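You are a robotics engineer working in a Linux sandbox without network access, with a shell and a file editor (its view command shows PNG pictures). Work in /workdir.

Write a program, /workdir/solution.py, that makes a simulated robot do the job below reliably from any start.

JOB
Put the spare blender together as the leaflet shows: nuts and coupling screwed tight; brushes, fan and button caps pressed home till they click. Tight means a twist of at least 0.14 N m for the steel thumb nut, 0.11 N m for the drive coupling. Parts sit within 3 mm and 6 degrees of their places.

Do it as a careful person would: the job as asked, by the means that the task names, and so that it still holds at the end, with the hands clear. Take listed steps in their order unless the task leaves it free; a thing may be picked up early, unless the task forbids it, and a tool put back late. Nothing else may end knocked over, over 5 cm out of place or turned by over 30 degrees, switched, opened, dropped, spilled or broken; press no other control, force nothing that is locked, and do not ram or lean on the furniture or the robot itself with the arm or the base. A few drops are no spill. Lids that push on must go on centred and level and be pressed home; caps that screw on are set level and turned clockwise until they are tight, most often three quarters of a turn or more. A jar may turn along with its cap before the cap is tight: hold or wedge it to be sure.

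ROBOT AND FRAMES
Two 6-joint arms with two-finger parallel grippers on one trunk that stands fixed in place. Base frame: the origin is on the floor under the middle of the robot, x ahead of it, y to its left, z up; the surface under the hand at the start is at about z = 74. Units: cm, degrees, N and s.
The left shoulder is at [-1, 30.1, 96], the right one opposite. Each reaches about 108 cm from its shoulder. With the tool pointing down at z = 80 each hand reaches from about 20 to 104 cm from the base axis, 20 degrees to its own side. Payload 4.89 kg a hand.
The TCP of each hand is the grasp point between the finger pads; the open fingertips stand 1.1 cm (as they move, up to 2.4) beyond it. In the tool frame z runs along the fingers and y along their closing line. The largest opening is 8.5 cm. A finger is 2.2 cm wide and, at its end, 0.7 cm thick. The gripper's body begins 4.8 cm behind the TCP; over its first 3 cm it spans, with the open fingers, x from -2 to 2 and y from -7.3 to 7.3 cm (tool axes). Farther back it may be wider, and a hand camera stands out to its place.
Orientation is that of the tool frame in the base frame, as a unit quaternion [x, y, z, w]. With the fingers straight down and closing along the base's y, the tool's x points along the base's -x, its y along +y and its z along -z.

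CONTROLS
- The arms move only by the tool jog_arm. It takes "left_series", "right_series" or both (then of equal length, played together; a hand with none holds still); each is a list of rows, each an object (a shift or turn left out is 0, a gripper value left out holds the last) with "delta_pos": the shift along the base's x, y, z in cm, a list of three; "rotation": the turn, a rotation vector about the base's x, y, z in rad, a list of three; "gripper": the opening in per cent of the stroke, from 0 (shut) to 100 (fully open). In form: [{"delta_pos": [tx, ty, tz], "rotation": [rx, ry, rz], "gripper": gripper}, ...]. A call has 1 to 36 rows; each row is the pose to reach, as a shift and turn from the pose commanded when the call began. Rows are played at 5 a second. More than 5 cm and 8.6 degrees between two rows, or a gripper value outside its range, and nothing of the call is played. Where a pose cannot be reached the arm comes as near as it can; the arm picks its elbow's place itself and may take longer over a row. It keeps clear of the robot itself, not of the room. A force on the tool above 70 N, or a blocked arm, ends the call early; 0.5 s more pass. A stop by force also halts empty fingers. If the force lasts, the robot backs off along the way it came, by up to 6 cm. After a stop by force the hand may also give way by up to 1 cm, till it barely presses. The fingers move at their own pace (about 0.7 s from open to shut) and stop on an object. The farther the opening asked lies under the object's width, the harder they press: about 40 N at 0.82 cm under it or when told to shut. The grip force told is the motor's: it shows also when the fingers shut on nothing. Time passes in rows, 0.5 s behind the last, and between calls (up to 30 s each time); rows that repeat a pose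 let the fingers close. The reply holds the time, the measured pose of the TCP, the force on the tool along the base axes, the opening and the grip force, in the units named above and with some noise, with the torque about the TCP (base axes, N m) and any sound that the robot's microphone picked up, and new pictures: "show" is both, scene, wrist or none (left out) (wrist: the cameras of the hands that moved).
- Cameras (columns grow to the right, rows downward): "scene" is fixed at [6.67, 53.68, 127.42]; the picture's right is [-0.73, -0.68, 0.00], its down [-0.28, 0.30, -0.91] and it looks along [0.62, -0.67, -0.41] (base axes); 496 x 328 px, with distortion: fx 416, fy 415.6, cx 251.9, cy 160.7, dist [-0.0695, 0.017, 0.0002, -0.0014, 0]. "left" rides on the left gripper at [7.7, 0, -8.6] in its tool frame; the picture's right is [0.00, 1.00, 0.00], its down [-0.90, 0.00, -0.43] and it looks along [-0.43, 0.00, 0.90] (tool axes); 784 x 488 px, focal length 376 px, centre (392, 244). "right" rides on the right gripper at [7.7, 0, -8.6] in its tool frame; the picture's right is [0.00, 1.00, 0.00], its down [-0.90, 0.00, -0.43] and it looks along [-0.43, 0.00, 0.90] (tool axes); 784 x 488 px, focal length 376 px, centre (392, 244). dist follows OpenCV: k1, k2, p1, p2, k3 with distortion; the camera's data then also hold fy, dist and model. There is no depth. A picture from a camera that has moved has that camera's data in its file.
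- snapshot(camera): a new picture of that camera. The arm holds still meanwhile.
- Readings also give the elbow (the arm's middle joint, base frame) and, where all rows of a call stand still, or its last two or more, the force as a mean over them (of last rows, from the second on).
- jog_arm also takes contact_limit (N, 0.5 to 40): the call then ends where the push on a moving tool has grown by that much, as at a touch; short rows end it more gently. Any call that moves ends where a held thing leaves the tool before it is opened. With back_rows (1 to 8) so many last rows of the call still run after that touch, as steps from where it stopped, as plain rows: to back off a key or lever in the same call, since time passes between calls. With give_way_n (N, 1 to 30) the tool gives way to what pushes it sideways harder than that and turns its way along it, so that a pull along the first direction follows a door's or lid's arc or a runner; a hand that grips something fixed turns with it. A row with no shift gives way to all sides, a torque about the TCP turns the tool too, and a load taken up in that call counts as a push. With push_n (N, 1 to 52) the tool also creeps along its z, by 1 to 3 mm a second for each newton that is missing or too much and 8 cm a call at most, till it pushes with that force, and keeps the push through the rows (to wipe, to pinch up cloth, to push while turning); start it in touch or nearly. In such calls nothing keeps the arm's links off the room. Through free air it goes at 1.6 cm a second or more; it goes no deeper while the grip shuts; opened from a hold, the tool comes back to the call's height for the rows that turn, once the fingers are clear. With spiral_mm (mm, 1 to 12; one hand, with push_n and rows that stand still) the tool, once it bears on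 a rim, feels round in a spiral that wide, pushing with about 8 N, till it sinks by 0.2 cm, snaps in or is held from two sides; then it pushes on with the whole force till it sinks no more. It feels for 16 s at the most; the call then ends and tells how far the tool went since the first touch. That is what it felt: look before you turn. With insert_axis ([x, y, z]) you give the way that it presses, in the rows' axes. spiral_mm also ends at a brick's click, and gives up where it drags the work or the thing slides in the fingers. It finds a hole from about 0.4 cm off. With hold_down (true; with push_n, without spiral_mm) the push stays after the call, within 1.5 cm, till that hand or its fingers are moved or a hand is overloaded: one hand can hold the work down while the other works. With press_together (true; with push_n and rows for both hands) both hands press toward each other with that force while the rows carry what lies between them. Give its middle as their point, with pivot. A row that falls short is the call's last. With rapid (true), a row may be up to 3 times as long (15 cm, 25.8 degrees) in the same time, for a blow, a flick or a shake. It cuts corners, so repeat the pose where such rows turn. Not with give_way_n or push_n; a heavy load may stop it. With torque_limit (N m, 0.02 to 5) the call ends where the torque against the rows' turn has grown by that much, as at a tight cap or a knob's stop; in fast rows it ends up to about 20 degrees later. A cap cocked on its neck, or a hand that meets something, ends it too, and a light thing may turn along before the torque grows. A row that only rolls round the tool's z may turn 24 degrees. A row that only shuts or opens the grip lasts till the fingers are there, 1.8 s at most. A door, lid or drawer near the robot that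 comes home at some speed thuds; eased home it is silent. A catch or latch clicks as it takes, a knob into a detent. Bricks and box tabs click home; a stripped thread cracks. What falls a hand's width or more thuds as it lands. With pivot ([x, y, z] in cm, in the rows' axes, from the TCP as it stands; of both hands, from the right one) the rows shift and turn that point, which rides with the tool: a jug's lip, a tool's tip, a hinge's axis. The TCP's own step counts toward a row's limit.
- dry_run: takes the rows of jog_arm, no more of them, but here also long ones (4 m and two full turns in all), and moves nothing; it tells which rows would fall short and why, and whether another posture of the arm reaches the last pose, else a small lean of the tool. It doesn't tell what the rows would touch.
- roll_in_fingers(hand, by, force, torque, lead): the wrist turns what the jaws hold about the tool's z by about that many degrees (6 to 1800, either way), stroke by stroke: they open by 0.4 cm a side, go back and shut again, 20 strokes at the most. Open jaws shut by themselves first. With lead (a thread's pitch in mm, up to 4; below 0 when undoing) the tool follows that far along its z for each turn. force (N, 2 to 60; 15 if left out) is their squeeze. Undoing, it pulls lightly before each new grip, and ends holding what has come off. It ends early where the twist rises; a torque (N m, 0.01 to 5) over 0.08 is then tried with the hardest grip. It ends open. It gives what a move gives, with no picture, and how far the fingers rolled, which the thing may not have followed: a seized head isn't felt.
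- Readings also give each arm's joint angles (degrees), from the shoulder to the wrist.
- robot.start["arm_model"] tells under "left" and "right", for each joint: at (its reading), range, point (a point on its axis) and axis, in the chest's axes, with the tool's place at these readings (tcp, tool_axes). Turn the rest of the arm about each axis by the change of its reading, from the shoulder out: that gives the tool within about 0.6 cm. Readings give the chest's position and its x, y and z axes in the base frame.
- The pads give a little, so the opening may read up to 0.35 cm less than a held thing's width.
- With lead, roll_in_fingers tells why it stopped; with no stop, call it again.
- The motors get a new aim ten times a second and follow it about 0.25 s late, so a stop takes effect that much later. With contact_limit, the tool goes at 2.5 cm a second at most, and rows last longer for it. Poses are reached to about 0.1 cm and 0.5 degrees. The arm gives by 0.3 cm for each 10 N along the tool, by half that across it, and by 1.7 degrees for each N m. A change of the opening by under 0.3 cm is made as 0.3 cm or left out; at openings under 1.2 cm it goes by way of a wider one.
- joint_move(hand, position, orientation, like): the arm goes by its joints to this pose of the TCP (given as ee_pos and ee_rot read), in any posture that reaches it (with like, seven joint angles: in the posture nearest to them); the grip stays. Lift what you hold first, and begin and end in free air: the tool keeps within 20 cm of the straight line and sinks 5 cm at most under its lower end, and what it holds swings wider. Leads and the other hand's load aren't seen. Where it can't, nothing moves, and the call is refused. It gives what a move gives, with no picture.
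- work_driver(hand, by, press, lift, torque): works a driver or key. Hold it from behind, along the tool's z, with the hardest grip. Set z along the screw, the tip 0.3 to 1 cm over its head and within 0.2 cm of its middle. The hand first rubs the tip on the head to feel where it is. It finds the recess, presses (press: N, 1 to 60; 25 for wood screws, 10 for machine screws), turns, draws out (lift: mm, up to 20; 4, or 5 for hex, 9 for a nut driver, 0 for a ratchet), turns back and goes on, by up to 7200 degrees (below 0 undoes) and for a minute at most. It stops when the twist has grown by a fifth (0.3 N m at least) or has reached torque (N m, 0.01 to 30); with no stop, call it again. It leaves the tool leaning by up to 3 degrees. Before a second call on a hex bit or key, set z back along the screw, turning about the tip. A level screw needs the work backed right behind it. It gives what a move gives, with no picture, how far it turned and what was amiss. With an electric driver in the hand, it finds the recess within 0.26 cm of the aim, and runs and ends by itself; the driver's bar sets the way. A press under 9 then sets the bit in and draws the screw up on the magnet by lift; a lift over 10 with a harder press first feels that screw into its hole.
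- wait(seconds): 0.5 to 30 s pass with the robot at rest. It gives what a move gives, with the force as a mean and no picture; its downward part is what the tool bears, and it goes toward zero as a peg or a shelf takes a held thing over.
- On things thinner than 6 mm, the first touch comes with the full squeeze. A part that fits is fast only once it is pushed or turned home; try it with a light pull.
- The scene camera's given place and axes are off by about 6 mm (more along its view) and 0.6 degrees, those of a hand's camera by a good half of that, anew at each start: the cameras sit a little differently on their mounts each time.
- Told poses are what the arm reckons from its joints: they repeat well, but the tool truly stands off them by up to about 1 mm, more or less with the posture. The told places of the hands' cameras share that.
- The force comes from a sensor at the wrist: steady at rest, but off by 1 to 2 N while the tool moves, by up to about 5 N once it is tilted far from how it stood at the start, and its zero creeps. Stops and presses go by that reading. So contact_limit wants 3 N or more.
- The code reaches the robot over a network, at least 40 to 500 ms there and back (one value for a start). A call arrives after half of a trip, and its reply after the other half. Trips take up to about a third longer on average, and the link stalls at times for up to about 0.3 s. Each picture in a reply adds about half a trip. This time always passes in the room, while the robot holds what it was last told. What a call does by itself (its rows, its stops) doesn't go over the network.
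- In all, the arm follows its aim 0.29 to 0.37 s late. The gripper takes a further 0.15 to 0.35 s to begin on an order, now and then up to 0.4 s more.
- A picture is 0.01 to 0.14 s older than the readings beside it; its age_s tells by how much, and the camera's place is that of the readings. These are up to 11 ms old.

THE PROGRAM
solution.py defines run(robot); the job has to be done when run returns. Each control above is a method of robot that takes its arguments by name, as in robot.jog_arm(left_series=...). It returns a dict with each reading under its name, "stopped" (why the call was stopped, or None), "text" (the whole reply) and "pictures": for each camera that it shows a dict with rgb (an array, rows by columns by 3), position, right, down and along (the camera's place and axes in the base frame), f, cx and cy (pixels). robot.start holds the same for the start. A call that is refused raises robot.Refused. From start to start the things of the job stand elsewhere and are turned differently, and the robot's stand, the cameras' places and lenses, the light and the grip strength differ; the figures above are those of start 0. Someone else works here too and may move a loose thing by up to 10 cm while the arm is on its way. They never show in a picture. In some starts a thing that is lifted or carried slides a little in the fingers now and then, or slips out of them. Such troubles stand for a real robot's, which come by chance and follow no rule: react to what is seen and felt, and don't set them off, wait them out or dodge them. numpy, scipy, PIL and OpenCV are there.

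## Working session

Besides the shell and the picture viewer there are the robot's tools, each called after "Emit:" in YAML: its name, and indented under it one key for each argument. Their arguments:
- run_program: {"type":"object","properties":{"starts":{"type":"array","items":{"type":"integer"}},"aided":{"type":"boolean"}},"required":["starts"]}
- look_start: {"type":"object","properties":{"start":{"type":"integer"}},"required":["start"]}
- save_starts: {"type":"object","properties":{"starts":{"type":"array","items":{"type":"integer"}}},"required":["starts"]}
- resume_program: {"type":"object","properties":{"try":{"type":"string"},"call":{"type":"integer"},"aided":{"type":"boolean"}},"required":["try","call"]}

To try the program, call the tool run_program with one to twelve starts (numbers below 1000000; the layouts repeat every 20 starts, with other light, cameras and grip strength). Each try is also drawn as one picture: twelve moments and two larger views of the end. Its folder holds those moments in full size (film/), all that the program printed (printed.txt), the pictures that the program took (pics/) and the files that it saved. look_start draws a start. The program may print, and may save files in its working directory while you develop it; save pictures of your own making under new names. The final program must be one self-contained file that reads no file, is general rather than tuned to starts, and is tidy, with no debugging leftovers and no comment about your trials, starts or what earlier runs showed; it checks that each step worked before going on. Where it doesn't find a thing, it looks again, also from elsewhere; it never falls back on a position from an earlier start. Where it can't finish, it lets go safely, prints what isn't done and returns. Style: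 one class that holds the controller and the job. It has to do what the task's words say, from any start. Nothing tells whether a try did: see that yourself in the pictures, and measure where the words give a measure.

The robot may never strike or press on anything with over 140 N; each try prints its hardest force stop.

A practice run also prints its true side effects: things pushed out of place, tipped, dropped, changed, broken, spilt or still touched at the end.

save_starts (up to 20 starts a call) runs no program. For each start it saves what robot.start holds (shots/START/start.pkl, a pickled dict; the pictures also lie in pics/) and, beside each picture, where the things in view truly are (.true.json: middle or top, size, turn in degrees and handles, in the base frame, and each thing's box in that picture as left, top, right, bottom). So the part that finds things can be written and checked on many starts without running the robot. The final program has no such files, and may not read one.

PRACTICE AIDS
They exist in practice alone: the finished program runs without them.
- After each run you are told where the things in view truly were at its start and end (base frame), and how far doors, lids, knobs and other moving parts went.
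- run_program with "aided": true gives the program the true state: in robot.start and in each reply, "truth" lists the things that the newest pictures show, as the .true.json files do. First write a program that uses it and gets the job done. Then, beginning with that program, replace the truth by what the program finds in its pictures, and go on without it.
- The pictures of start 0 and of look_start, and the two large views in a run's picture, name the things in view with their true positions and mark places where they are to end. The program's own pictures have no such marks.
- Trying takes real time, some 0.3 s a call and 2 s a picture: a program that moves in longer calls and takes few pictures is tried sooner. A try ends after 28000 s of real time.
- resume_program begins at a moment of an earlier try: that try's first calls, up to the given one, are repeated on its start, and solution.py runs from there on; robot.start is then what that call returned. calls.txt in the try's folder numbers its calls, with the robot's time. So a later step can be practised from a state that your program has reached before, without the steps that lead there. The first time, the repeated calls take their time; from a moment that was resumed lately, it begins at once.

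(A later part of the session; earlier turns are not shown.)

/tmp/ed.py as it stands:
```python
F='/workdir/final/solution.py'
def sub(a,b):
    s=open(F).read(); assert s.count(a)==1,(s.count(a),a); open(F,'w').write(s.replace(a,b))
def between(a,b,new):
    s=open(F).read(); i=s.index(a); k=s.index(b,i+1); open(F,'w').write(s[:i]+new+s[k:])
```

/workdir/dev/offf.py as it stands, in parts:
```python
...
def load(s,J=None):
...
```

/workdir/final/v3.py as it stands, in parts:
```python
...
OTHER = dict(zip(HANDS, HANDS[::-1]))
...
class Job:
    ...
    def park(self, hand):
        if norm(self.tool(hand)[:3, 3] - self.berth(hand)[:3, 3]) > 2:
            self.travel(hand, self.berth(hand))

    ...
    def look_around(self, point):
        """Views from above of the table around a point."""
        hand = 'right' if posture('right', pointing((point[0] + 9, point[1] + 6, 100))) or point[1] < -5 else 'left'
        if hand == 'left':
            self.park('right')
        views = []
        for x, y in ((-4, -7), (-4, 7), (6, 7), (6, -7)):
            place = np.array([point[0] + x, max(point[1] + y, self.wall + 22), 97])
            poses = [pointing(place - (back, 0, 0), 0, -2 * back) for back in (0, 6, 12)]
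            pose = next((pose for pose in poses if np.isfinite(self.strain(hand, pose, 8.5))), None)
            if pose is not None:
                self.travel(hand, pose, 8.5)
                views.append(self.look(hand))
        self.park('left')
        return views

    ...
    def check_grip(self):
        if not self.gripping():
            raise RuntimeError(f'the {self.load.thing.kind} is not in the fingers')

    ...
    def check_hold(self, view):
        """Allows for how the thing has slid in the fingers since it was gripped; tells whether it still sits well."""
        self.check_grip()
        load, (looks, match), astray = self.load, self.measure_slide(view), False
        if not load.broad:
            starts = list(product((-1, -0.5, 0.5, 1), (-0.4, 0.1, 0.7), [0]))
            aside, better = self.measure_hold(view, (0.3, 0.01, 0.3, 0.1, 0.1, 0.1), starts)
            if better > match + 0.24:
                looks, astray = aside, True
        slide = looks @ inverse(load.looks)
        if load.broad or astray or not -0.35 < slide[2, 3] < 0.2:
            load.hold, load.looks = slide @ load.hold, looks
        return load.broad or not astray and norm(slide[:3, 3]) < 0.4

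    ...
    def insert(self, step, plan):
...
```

```bash
cd /workdir && cat > /tmp/e1.py <<'E'
exec(open('/tmp/ed.py').read())
sub('''        if hand == 'left':
            self.park('right')
        views = []
        for x, y in ((-4, -7)''','''        self.park(OTHER[hand])
        views = []
        for x, y in ((-4, -7)''')
sub('''        """Allows for how the thing has slid in the fingers since it was gripped; tells whether it still sits well."""
        self.check_grip()
''','''        """Allows for how the thing has slid in the fingers since it was gripped; tells whether it still sits well.

        The camera sees a held board only edge on, so there it is left to the touch."""
        self.check_grip()
        if self.load.thing.kind == 'board':
            return True
''')
E
python /tmp/e1.py && diff final/v3.py final/solution.py; awk 'length>124' final/solution.py | wc -l; python -c "import sys; sys.path.insert(0,'final'); import solution" && cp final/solution.py solution.py && cp final/solution.py final/v4.py
```

```text
1283,1284c1283
<         if hand == 'left':
<             self.park('right')
---
>         self.park(OTHER[hand])
1489c1488,1490
<         """Allows for how the thing has slid in the fingers since it was gripped; tells whether it still sits well."""
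---
>         """Allows for how the thing has slid in the fingers since it was gripped; tells whether it still sits well.
> 
>         The camera sees a held board only edge on, so there it is left to the touch."""
1490a1492,1493
>         if self.load.thing.kind == 'board':
>             return True
0
```

```bash
cd /workdir && cmp final/solution.py solution.py
```

```text
(no output)
```

Emit:
run_program:
  starts: [97,98,99,100,101,102,103,104]

```text
start 97: the program ran to its end; ended at 2185 s after 841 calls; force stops 0; side effects: none; picture: runs/043_start97/film.png
truly, at the start (base frame, cm): rubber mount middle [79.6, -5.5, 74.7], turned -4.0 degrees; rubber mount middle [69.7, 23.4, 74.7], turned 148.0 degrees; rubber mount middle [66.7, -2.2, 74.7], turned -37.0 degrees; rubber mount middle [58.0, -35.3, 74.7], turned 79.0 degrees; blender motor middle [89.7, -19.8, 79.1], turned 36.0 degrees; circuit board middle [82.4, 2.8, 77.0], turned -95.0 degrees; capacitor middle [63.3, 9.7, 75.6], turned 51.0 degrees; blender housing middle [98.2, 16.5, 78.6], turned 82.0 degrees; blender deck middle [84.9, -46.5, 75.1], turned -88.0 degrees; shaft seal middle [60.5, 19.2, 74.4], turned 172.0 degrees; carbon brush middle [92.0, -9.8, 74.7], turned 170.0 degrees; carbon brush middle [68.7, 3.2, 74.7], turned -64.0 degrees; cooling fan middle [80.4, -32.8, 74.7], turned -116.0 degrees; steel thumb nut middle [53.7, -18.0, 75.0], turned 72.0 degrees; steel thumb nut middle [69.9, -43.7, 75.0], turned -88.0 degrees; drive coupling middle [65.1, -45.3, 75.0], turned 89.0 degrees
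truly, at the end (base frame, cm): rubber mount middle [73.5, -14.3, 76.3], turned -114.0 degrees; blender motor middle [76.4, -16.9, 82.1], turned 92.0 degrees; circuit board middle [68.0, -15.7, 78.5], turned -88.0 degrees; blender housing middle [74.2, -17.0, 80.2], turned 93.0 degrees; blender deck middle [74.2, -17.0, 85.9], turned -87.0 degrees; shaft seal middle [76.4, -16.9, 85.8], turned 90.0 degrees; carbon brush middle [76.5, -20.3, 80.8], turned 127.0 degrees; steel thumb nut middle [71.8, -22.6, 86.4], turned 66.0 degrees; steel thumb nut middle [71.3, -11.6, 86.4], turned -84.0 degrees; drive coupling middle [76.4, -16.9, 87.3], turned -172.0 degrees; green button cap middle [68.2, -12.5, 86.1], turned -165.0 degrees; blue button cap middle [68.3, -15.6, 86.1], turned -117.0 degrees; yellow button cap middle [68.5, -18.8, 86.1], turned 172.0 degrees; red button cap middle [68.7, -22.0, 86.1], turned -69.0 degrees; oak stave middle [67.1, 45.3, 78.2], turned -90.0 degrees; oak stave middle [67.1, 40.8, 78.2], turned -90.0 degrees
The blender is put together.

start 98: the program ran to its end; ended at 1917 s after 869 calls; force stops 0; side effects: none; picture: runs/043_start98/film.png
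truly, at the start (base frame, cm): rubber mount middle [54.5, -1.3, 74.7], turned -52.0 degrees; rubber mount middle [45.7, 0.9, 74.7], turned -123.0 degrees; rubber mount middle [47.4, -14.4, 74.7], turned 180.0 degrees; rubber mount middle [69.0, -6.4, 74.7], turned 147.0 degrees; blender motor middle [72.1, -31.3, 79.1], turned 80.0 degrees; circuit board middle [78.8, -5.9, 77.0], turned -94.0 degrees; capacitor middle [73.6, -6.8, 75.6], turned -59.0 degrees; blender housing middle [81.1, 15.3, 78.6], turned 106.0 degrees; blender deck middle [82.1, -49.4, 75.1], turned -81.0 degrees; shaft seal middle [71.0, 2.8, 74.4], turned 163.0 degrees; carbon brush middle [83.6, 3.3, 74.7], turned -113.0 degrees; carbon brush middle [39.4, -8.4, 74.7], turned -176.0 degrees; cooling fan middle [80.0, -15.2, 74.7], turned -111.0 degrees; steel thumb nut middle [55.8, -46.7, 75.0], turned -154.0 degrees; steel thumb nut middle [78.7, -22.9, 75.0], turned -130.0 degrees; drive coupling middle [46.4, -21.9, 75.0], turned 133.0 degrees
truly, at the end (base frame, cm): circuit board middle [57.9, -15.4, 78.5], turned -90.0 degrees; blender housing middle [64.0, -17.0, 80.2], turned 90.0 degrees; blender deck middle [64.0, -17.0, 85.9], turned -90.0 degrees; shaft seal middle [66.2, -17.0, 85.8], turned -122.0 degrees; carbon brush middle [66.2, -20.3, 80.7], turned -167.0 degrees; cooling fan middle [66.2, -17.0, 83.3], turned -100.0 degrees; steel thumb nut middle [61.4, -11.5, 86.4], turned 166.0 degrees; steel thumb nut middle [61.4, -22.5, 86.4], turned 119.0 degrees; drive coupling middle [66.2, -17.0, 87.3], turned 170.0 degrees; green button cap middle [58.2, -12.3, 86.1], turned -132.0 degrees; blue button cap middle [58.2, -15.5, 86.1], turned -148.0 degrees; yellow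 button cap middle [58.2, -18.7, 86.1], turned 110.0 degrees; red button cap middle [58.2, -21.9, 86.1], turned 94.0 degrees; oak stave middle [57.1, 40.8, 78.2], turned -90.0 degrees; oak stave middle [57.1, 36.3, 78.2], turned -90.0 degrees; oak stave middle [61.9, 45.3, 78.2], turned -90.0 degrees
The blender is put together.

start 99: the program ran to its end; ended at 1402 s after 676 calls; force stops 0; side effects: none; picture: runs/043_start99/film.png
truly, at the start (base frame, cm): rubber mount middle [49.6, 5.1, 74.7], turned -169.0 degrees; rubber mount middle [51.3, 14.7, 74.7], turned -178.0 degrees; rubber mount middle [53.9, -1.8, 74.7], turned 144.0 degrees; rubber mount middle [60.0, -38.1, 74.7], turned -40.0 degrees; blender motor middle [78.1, -25.6, 79.1], turned 92.0 degrees; circuit board middle [78.1, -8.5, 77.0], turned -109.0 degrees; capacitor middle [56.0, 17.2, 75.6], turned -156.0 degrees; blender housing middle [80.3, 14.9, 78.6], turned -94.0 degrees; blender deck middle [76.0, -46.4, 75.1], turned -79.0 degrees; shaft seal middle [56.0, -7.2, 74.4], turned -85.0 degrees; carbon brush middle [60.8, 12.6, 74.7], turned 131.0 degrees; carbon brush middle [51.1, -17.7, 74.7], turned 96.0 degrees; cooling fan middle [76.7, 2.8, 74.7], turned -179.0 degrees; steel thumb nut middle [45.9, -23.5, 75.0], turned -55.0 degrees; steel thumb nut middle [54.9, -27.9, 75.0], turned -118.0 degrees; drive coupling middle [55.0, -43.6, 75.0], turned 118.0 degrees
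truly, at the end (base frame, cm): blender motor middle [66.2, -17.0, 82.1], turned 90.0 degrees; blender housing middle [63.9, -17.0, 80.2], turned -90.0 degrees; blender deck middle [64.0, -17.0, 85.9], turned -90.0 degrees; shaft seal middle [56.0, -7.2, 74.4], turned -85.0 degrees; steel thumb nut middle [61.4, -22.5, 86.4], turned -1.0 degrees; steel thumb nut middle [50.1, -26.6, 75.0], turned -58.0 degrees; drive coupling middle [55.0, -43.6, 75.0], turned 118.0 degrees; green button cap middle [38.5, -36.3, 74.6], turned -84.0 degrees; blue button cap middle [48.4, -10.6, 74.6], turned -74.0 degrees; yellow button cap middle [44.6, -15.9, 74.6], turned 4.0 degrees; red button cap middle [63.3, -33.1, 74.6], turned 176.0 degrees; blender chassis middle [64.0, -17.0, 80.5], turned -90.0 degrees; brush stand middle [63.7, -0.6, 75.0], turned -90.0 degrees; card stand middle [78.7, -8.7, 74.7], turned -109.0 degrees
Mishap with the mount: the right hand was stopped on its way.
Mishap with the brush: the brush is not in the fingers.
Mishap with the brush: the brush is not where it was.
Mishap with the brush: the right hand was stopped on its way.
Mishap with the nut: the right hand was stopped on its way.
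Mishap with the nut: the left hand fell short.
Mishap with the nut: the left hand fell short.
Mishap with the nut: the left hand fell short.
Mishap with the nut: the left hand fell short.
Mishap with the nut: the left hand fell short.
Mishap with the nut: the left hand fell short.
Mishap with the nut: the left hand fell short.
Mishap with the nut: the left hand fell short.
Mishap with the nut: the left hand fell short.
Not finished: the nut could not be put in. Still to be put in: nut, seal, coupling, green, blue, yellow, red.
While withdrawing: the left hand fell short.

start 100: the program ran to its end; ended at 1982 s after 902 calls; force stops 0; side effects: none; picture: runs/043_start100/film.png
truly, at the start (base frame, cm): rubber mount middle [52.2, 6.1, 74.7], turned 128.0 degrees; rubber mount middle [60.0, -18.1, 74.7], turned -147.0 degrees; rubber mount middle [91.3, -19.2, 74.7], turned -19.0 degrees; rubber mount middle [82.5, -3.2, 74.7], turned -116.0 degrees; blender motor middle [84.3, -40.6, 79.2], turned -168.0 degrees; circuit board middle [89.3, -12.0, 77.0], turned -90.0 degrees; capacitor middle [78.7, -6.6, 75.6], turned 156.0 degrees; blender housing middle [86.8, 10.1, 78.6], turned -99.0 degrees; blender deck middle [89.7, -54.8, 75.1], turned -85.0 degrees; shaft seal middle [59.3, -6.1, 74.4], turned 162.0 degrees; carbon brush middle [52.4, -18.1, 74.7], turned -53.0 degrees; carbon brush middle [55.0, -10.7, 74.7], turned -79.0 degrees; cooling fan middle [88.4, -26.6, 74.7], turned -127.0 degrees; steel thumb nut middle [74.9, -51.2, 75.0], turned 3.0 degrees; steel thumb nut middle [83.4, -11.5, 75.0], turned -159.0 degrees; drive coupling middle [51.4, -43.6, 75.0], turned 12.0 degrees
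truly, at the end (base frame, cm): rubber mount middle [79.0, -19.3, 76.3], turned -113.0 degrees; rubber mount middle [78.9, -24.7, 76.3], turned -173.0 degrees; circuit board middle [67.9, -20.3, 78.5], turned -90.0 degrees; capacitor middle [68.3, -26.5, 77.2], turned 169.0 degrees; blender housing middle [74.0, -22.0, 80.2], turned 90.0 degrees; blender deck middle [74.1, -22.0, 85.9], turned -90.0 degrees; cooling fan middle [76.2, -22.0, 83.3], turned -68.0 degrees; steel thumb nut middle [71.4, -16.5, 86.4], turned 25.0 degrees; steel thumb nut middle [71.4, -27.5, 86.4], turned -71.0 degrees; drive coupling middle [76.2, -22.0, 87.3], turned 59.0 degrees; green button cap middle [68.3, -17.2, 86.1], turned 75.0 degrees; blue button cap middle [68.3, -20.4, 86.1], turned -164.0 degrees; yellow button cap middle [68.2, -23.6, 86.1], turned -117.0 degrees; red button cap middle [68.2, -26.8, 86.1], turned 129.0 degrees; oak stave middle [67.1, 40.3, 78.2], turned -90.0 degrees; oak stave middle [67.1, 35.8, 78.2], turned -90.0 degrees
Mishap with the mount: the mount is not in the fingers.
Mishap with the mount: the mount is not where it was.
The blender is put together.

start 101: the program ran to its end; ended at 2253 s after 1036 calls; force stops 0; side effects: none; picture: runs/043_start101/film.png
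truly, at the start (base frame, cm): rubber mount middle [48.2, -1.4, 74.7], turned 164.0 degrees; rubber mount middle [78.5, -14.4, 74.7], turned 56.0 degrees; rubber mount middle [54.5, 2.9, 74.7], turned -176.0 degrees; rubber mount middle [68.1, 16.7, 74.7], turned 54.0 degrees; blender motor middle [47.1, -22.5, 79.2], turned -53.0 degrees; circuit board middle [77.9, -6.9, 77.0], turned -63.0 degrees; capacitor middle [62.3, -7.2, 75.6], turned -107.0 degrees; blender housing middle [86.8, 10.3, 78.6], turned -70.0 degrees; blender deck middle [75.6, -38.1, 75.1], turned -89.0 degrees; shaft seal middle [50.4, -10.5, 74.4], turned 63.0 degrees; carbon brush middle [47.6, 2.8, 74.7], turned -83.0 degrees; carbon brush middle [61.9, -33.1, 74.7], turned 34.0 degrees; cooling fan middle [81.0, -23.8, 74.7], turned -110.0 degrees; steel thumb nut middle [55.0, -51.9, 75.0], turned 111.0 degrees; steel thumb nut middle [67.8, -27.5, 75.0], turned 176.0 degrees; drive coupling middle [50.0, -52.8, 75.0], turned 159.0 degrees
truly, at the end (base frame, cm): blender motor middle [66.1, -17.2, 82.1], turned 90.0 degrees; blender housing middle [64.0, -17.2, 80.2], turned -90.0 degrees; blender deck middle [63.9, -17.1, 85.9], turned -90.0 degrees; shaft seal middle [50.4, -10.5, 74.4], turned 63.0 degrees; steel thumb nut middle [55.0, -51.9, 75.0], turned 111.0 degrees; steel thumb nut middle [61.3, -22.6, 86.4], turned -134.0 degrees; drive coupling middle [50.0, -52.8, 75.0], turned 159.0 degrees; green button cap middle [49.1, -46.0, 74.6], turned 38.0 degrees; blue button cap middle [60.0, -44.3, 74.6], turned 51.0 degrees; yellow button cap middle [47.0, -32.9, 74.6], turned 158.0 degrees; red button cap middle [68.0, -53.6, 74.6], turned -72.0 degrees; oak stave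 middle [57.1, 36.3, 78.2], turned -90.0 degrees; oak stave middle [57.1, 31.8, 78.2], turned -90.0 degrees; oak stave middle [61.9, 40.8, 78.2], turned -90.0 degrees; oak stave middle [61.9, 36.3, 78.2], turned -90.0 degrees; stave block middle [59.5, 38.5, 74.9], turned -90.0 degrees
Mishap with the mount: the mount is not in the fingers.
Mishap with the mount: the mount is not where it was.
Mishap with the mount: the right hand was stopped on its way.
Mishap with the deck: the deck is not in the fingers.
Mishap with the deck: the right hand was stopped on its way.
Mishap with the nut: the right hand was stopped on its way.
Mishap with the nut: the nut is not in the fingers.
Mishap with the nut: the nut is not where it was.
Mishap with the nut: the nut is not where it was.
Mishap with the nut: the nut is not where it was.
Mishap with the nut: the nut is not to be seen.
Mishap with the nut: the nut is not where it was.
Mishap with the nut: the nut is not where it was.
Mishap with the nut: the nut is not where it was.
Mishap with the nut: the nut is not to be seen.
Not finished: the nut could not be put in. Still to be put in: nut, nut, seal, coupling, green, blue, yellow, red.

start 102: the program ran to its end; ended at 2044 s after 945 calls; force stops 0; side effects: none; picture: runs/043_start102/film.png
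truly, at the start (base frame, cm): rubber mount middle [51.6, 9.9, 74.7], turned -118.0 degrees; rubber mount middle [50.0, -3.9, 74.7], turned 8.0 degrees; rubber mount middle [55.6, 12.0, 74.7], turned 82.0 degrees; rubber mount middle [77.1, -3.1, 74.7], turned -4.0 degrees; blender motor middle [53.8, -32.2, 79.1], turned 91.0 degrees; circuit board middle [73.4, -9.8, 77.0], turned -78.0 degrees; capacitor middle [67.2, -6.2, 75.6], turned 162.0 degrees; blender housing middle [71.2, 8.6, 78.6], turned 178.0 degrees; blender deck middle [73.3, -44.3, 75.1], turned 75.0 degrees; shaft seal middle [41.8, -1.5, 74.4], turned 65.0 degrees; carbon brush middle [50.8, 1.6, 74.7], turned 69.0 degrees; carbon brush middle [51.1, 15.6, 74.7], turned -107.0 degrees; cooling fan middle [76.0, -23.8, 74.7], turned -8.0 degrees; steel thumb nut middle [61.6, -31.9, 75.0], turned -147.0 degrees; steel thumb nut middle [44.7, -42.5, 75.0], turned -94.0 degrees; drive coupling middle [43.7, -21.5, 75.0], turned -64.0 degrees
truly, at the end (base frame, cm): rubber mount middle [58.5, -14.3, 76.3], turned 17.0 degrees; rubber mount middle [63.9, -14.3, 76.3], turned -103.0 degrees; blender motor middle [61.2, -17.0, 82.1], turned 89.0 degrees; circuit board middle [52.8, -15.4, 78.5], turned -90.0 degrees; capacitor middle [53.2, -21.5, 77.2], turned -127.0 degrees; blender housing middle [59.0, -17.0, 80.2], turned 90.0 degrees; blender deck middle [59.0, -17.1, 85.9], turned -90.0 degrees; shaft seal middle [61.2, -17.0, 85.8], turned 98.0 degrees; carbon brush middle [61.2, -13.7, 80.8], turned 31.0 degrees; cooling fan middle [61.2, -17.0, 83.3], turned 64.0 degrees; steel thumb nut middle [56.4, -22.5, 86.4], turned 155.0 degrees; steel thumb nut middle [56.4, -11.5, 86.4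], turned -99.0 degrees; drive coupling middle [61.2, -17.0, 87.3], turned -28.0 degrees; green button cap middle [53.2, -12.3, 86.1], turned 5.0 degrees; blue button cap middle [53.2, -15.5, 86.1], turned -14.0 degrees; yellow button cap middle [53.2, -18.7, 86.2], turned 95.0 degrees
Mishap with the brush: the brush is not in the fingers.
Mishap with the brush: the brush is not where it was.
Mishap with the brush: the fingers met something over the brush.
Mishap with the brush: the left hand fell short.
Mishap with the brush: the left hand fell short.
Mishap with the brush: the fingers met something over the brush.
Mishap with the brush: the fingers met something over the brush.
Mishap with the brush: the fingers met something over the brush.
Mishap with the brush: the fingers met something over the brush.
The blender is put together.

start 103: the program ran to its end; ended at 1869 s after 862 calls; force stops 0; side effects: none; picture: runs/043_start103/film.png
truly, at the start (base frame, cm): rubber mount middle [48.6, -17.6, 74.7], turned 161.0 degrees; rubber mount middle [72.6, -6.1, 74.7], turned -129.0 degrees; rubber mount middle [43.0, 7.6, 74.7], turned 161.0 degrees; rubber mount middle [69.7, -28.4, 74.7], turned 112.0 degrees; blender motor middle [80.6, -28.6, 79.2], turned -104.0 degrees; circuit board middle [77.2, -7.0, 77.0], turned -97.0 degrees; capacitor middle [49.5, 13.5, 75.6], turned 134.0 degrees; blender housing middle [75.5, 14.7, 78.6], turned -87.0 degrees; blender deck middle [78.8, -47.3, 75.1], turned -96.0 degrees; shaft seal middle [62.4, 10.9, 74.4], turned 72.0 degrees; carbon brush middle [75.6, 0.9, 74.7], turned 52.0 degrees; carbon brush middle [61.1, 6.0, 74.7], turned 96.0 degrees; cooling fan middle [79.8,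 -16.9, 74.7], turned -132.0 degrees; steel thumb nut middle [59.8, -34.9, 75.0], turned 37.0 degrees; steel thumb nut middle [57.9, -41.8, 75.0], turned 156.0 degrees; drive coupling middle [50.3, -36.1, 75.0], turned -105.0 degrees
truly, at the end (base frame, cm): circuit board middle [57.9, -15.5, 78.5], turned -90.0 degrees; blender housing middle [64.0, -17.1, 80.2], turned -90.0 degrees; blender deck middle [64.0, -17.1, 85.9], turned -89.0 degrees; shaft seal middle [66.2, -17.0, 85.8], turned 15.0 degrees; cooling fan middle [66.2, -17.0, 83.3], turned 2.0 degrees; steel thumb nut middle [61.4, -22.5, 86.4], turned -36.0 degrees; steel thumb nut middle [61.4, -11.5, 86.4], turned 116.0 degrees; drive coupling middle [66.2, -17.0, 87.3], turned -91.0 degrees; green button cap middle [58.2, -12.3, 86.1], turned 24.0 degrees; blue button cap middle [58.2, -15.5, 86.1], turned -45.0 degrees; yellow button cap middle [58.2, -18.7, 86.1], turned 112.0 degrees; red button cap middle [58.2, -21.9, 86.1], turned 41.0 degrees; oak stave middle [57.1, 45.2, 78.2], turned -90.0 degrees; oak stave middle [57.1, 40.7, 78.2], turned -90.0 degrees; oak stave middle [57.1, 36.2, 78.2], turned -90.0 degrees; oak stave middle [61.9, 45.2, 78.2], turned -90.0 degrees
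The blender is put together.

start 104: the program ran to its end; ended at 1987 s after 836 calls; force stops 0; side effects: none; picture: runs/043_start104/film.png
truly, at the start (base frame, cm): rubber mount middle [60.6, 1.8, 74.7], turned 82.0 degrees; rubber mount middle [57.4, 13.8, 74.7], turned -38.0 degrees; rubber mount middle [59.5, 10.0, 74.7], turned -124.0 degrees; rubber mount middle [37.6, -7.3, 74.7], turned 100.0 degrees; blender motor middle [75.0, -35.8, 79.1], turned -164.0 degrees; circuit board middle [74.8, -17.3, 77.0], turned -96.0 degrees; capacitor middle [63.9, -4.5, 75.6], turned 137.0 degrees; blender housing middle [72.5, 7.0, 78.6], turned -90.0 degrees; blender deck middle [76.9, -51.7, 75.1], turned -89.0 degrees; shaft seal middle [55.3, 7.1, 74.4], turned 8.0 degrees; carbon brush middle [46.9, -21.0, 74.7], turned -135.0 degrees; carbon brush middle [61.0, -34.2, 74.7], turned 171.0 degrees; cooling fan middle [44.8, -12.2, 74.7], turned -61.0 degrees; steel thumb nut middle [52.6, -38.6, 75.0], turned 93.0 degrees; steel thumb nut middle [41.1, -29.0, 75.0], turned -82.0 degrees; drive coupling middle [66.3, -37.4, 75.0], turned 177.0 degrees
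truly, at the end (base frame, cm): blender housing middle [58.9, -21.9, 80.2], turned -89.0 degrees; blender deck middle [58.9, -22.0, 85.9], turned -90.0 degrees; shaft seal middle [61.2, -21.9, 85.8], turned -88.0 degrees; steel thumb nut middle [56.2, -16.5, 86.4], turned 100.0 degrees; steel thumb nut middle [56.4, -27.5, 86.4], turned -81.0 degrees; drive coupling middle [61.1, -21.9, 87.3], turned 70.0 degrees; green button cap middle [53.2, -17.2, 86.1], turned 127.0 degrees; blue button cap middle [53.2, -20.4, 86.1], turned -119.0 degrees; yellow button cap middle [53.1, -23.6, 86.1], turned 67.0 degrees; red button cap middle [53.1, -26.8, 86.1], turned -166.0 degrees; oak stave middle [52.1, 31.3, 78.2], turned -90.0 degrees; oak stave middle [56.9, 31.3, 78.2], turned -90.0 degrees; oak stave middle [52.1, 26.8, 78.2], turned -90.0 degrees; stave block middle [54.5, 33.5, 74.9], turned -90.0 degrees; oak stave middle [56.9, 26.8, 78.2], turned -90.0 degrees; blender chassis middle [58.9, -22.0, 80.5], turned -89.0 degrees
Mishap with the housing: the housing is not where it was.
The blender is put together.
```

```bash
cd /workdir && cmp final/solution.py solution.py; ls runs/043_start99; tail -75 runs/043_start99/calls.txt | cut -c1-200
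```

```text
calls.txt
film
film.png
pics
printed.txt
solution.py
602 1101.1 s jog_arm
603 1102.4 s jog_arm
604 1103.6 s jog_arm
605 1106.6 s jog_arm
606 1108.2 s jog_arm
607 1109.8 s jog_arm
608 1174.0 s roll_in_fingers
609 1236.2 s roll_in_fingers
610 1270.3 s roll_in_fingers
611 1282.5 s roll_in_fingers
612 1284.0 s jog_arm
613 1285.5 s jog_arm
614 1286.7 s jog_arm
615 1286.9 s snapshot
616 1290.6 s jog_arm
617 1290.8 s snapshot
618 1295.1 s jog_arm
619 1295.3 s snapshot
620 1299.2 s jog_arm
621 1299.4 s snapshot
622 1300.9 s jog_arm
623 1302.1 s jog_arm
624 1303.4 s jog_arm
625 1304.7 s jog_arm
626 1306.0 s jog_arm
627 1308.0 s jog_arm
628 1309.3 s jog_arm
629 1310.6 s jog_arm
630 1311.9 s jog_arm
631 1313.2 s jog_arm
632 1314.4 s jog_arm
633 1315.7 s jog_arm
634 1317.8 s jog_arm
635 1318.0 s snapshot
636 1320.1 s jog_arm
637 1322.9 s jog_arm
638 1324.7 s jog_arm
639 1326.4 s jog_arm
640 1329.5 s jog_arm
641 1329.7 s snapshot
642 1332.6 s jog_arm
643 1332.8 s snapshot
644 1335.4 s jog_arm
645 1335.6 s snapshot
646 1338.5 s jog_arm
647 1338.7 s snapshot
648 1353.3 s jog_arm
649 1361.2 s jog_arm
650 1361.4 s snapshot
651 1362.8 s jog_arm
652 1365.8 s jog_arm
653 1366.0 s snapshot
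654 1367.4 s jog_arm
655 1370.4 s jog_arm
656 1370.6 s snapshot
657 1372.0 s jog_arm
658 1375.0 s jog_arm
659 1375.3 s snapshot
660 1376.6 s jog_arm
661 1379.8 s jog_arm
662 1380.0 s snapshot
663 1381.3 s jog_arm
664 1384.4 s jog_arm
665 1384.6 s snapshot
666 1386.0 s jog_arm
667 1389.0 s jog_arm
668 1389.2 s snapshot
669 1390.6 s jog_arm
670 1393.7 s jog_arm
671 1393.9 s snapshot
672 1395.2 s jog_arm
673 1398.4 s jog_arm
674 1398.6 s snapshot
675 1400.0 s jog_arm
676 1401.4 s jog_arm
```

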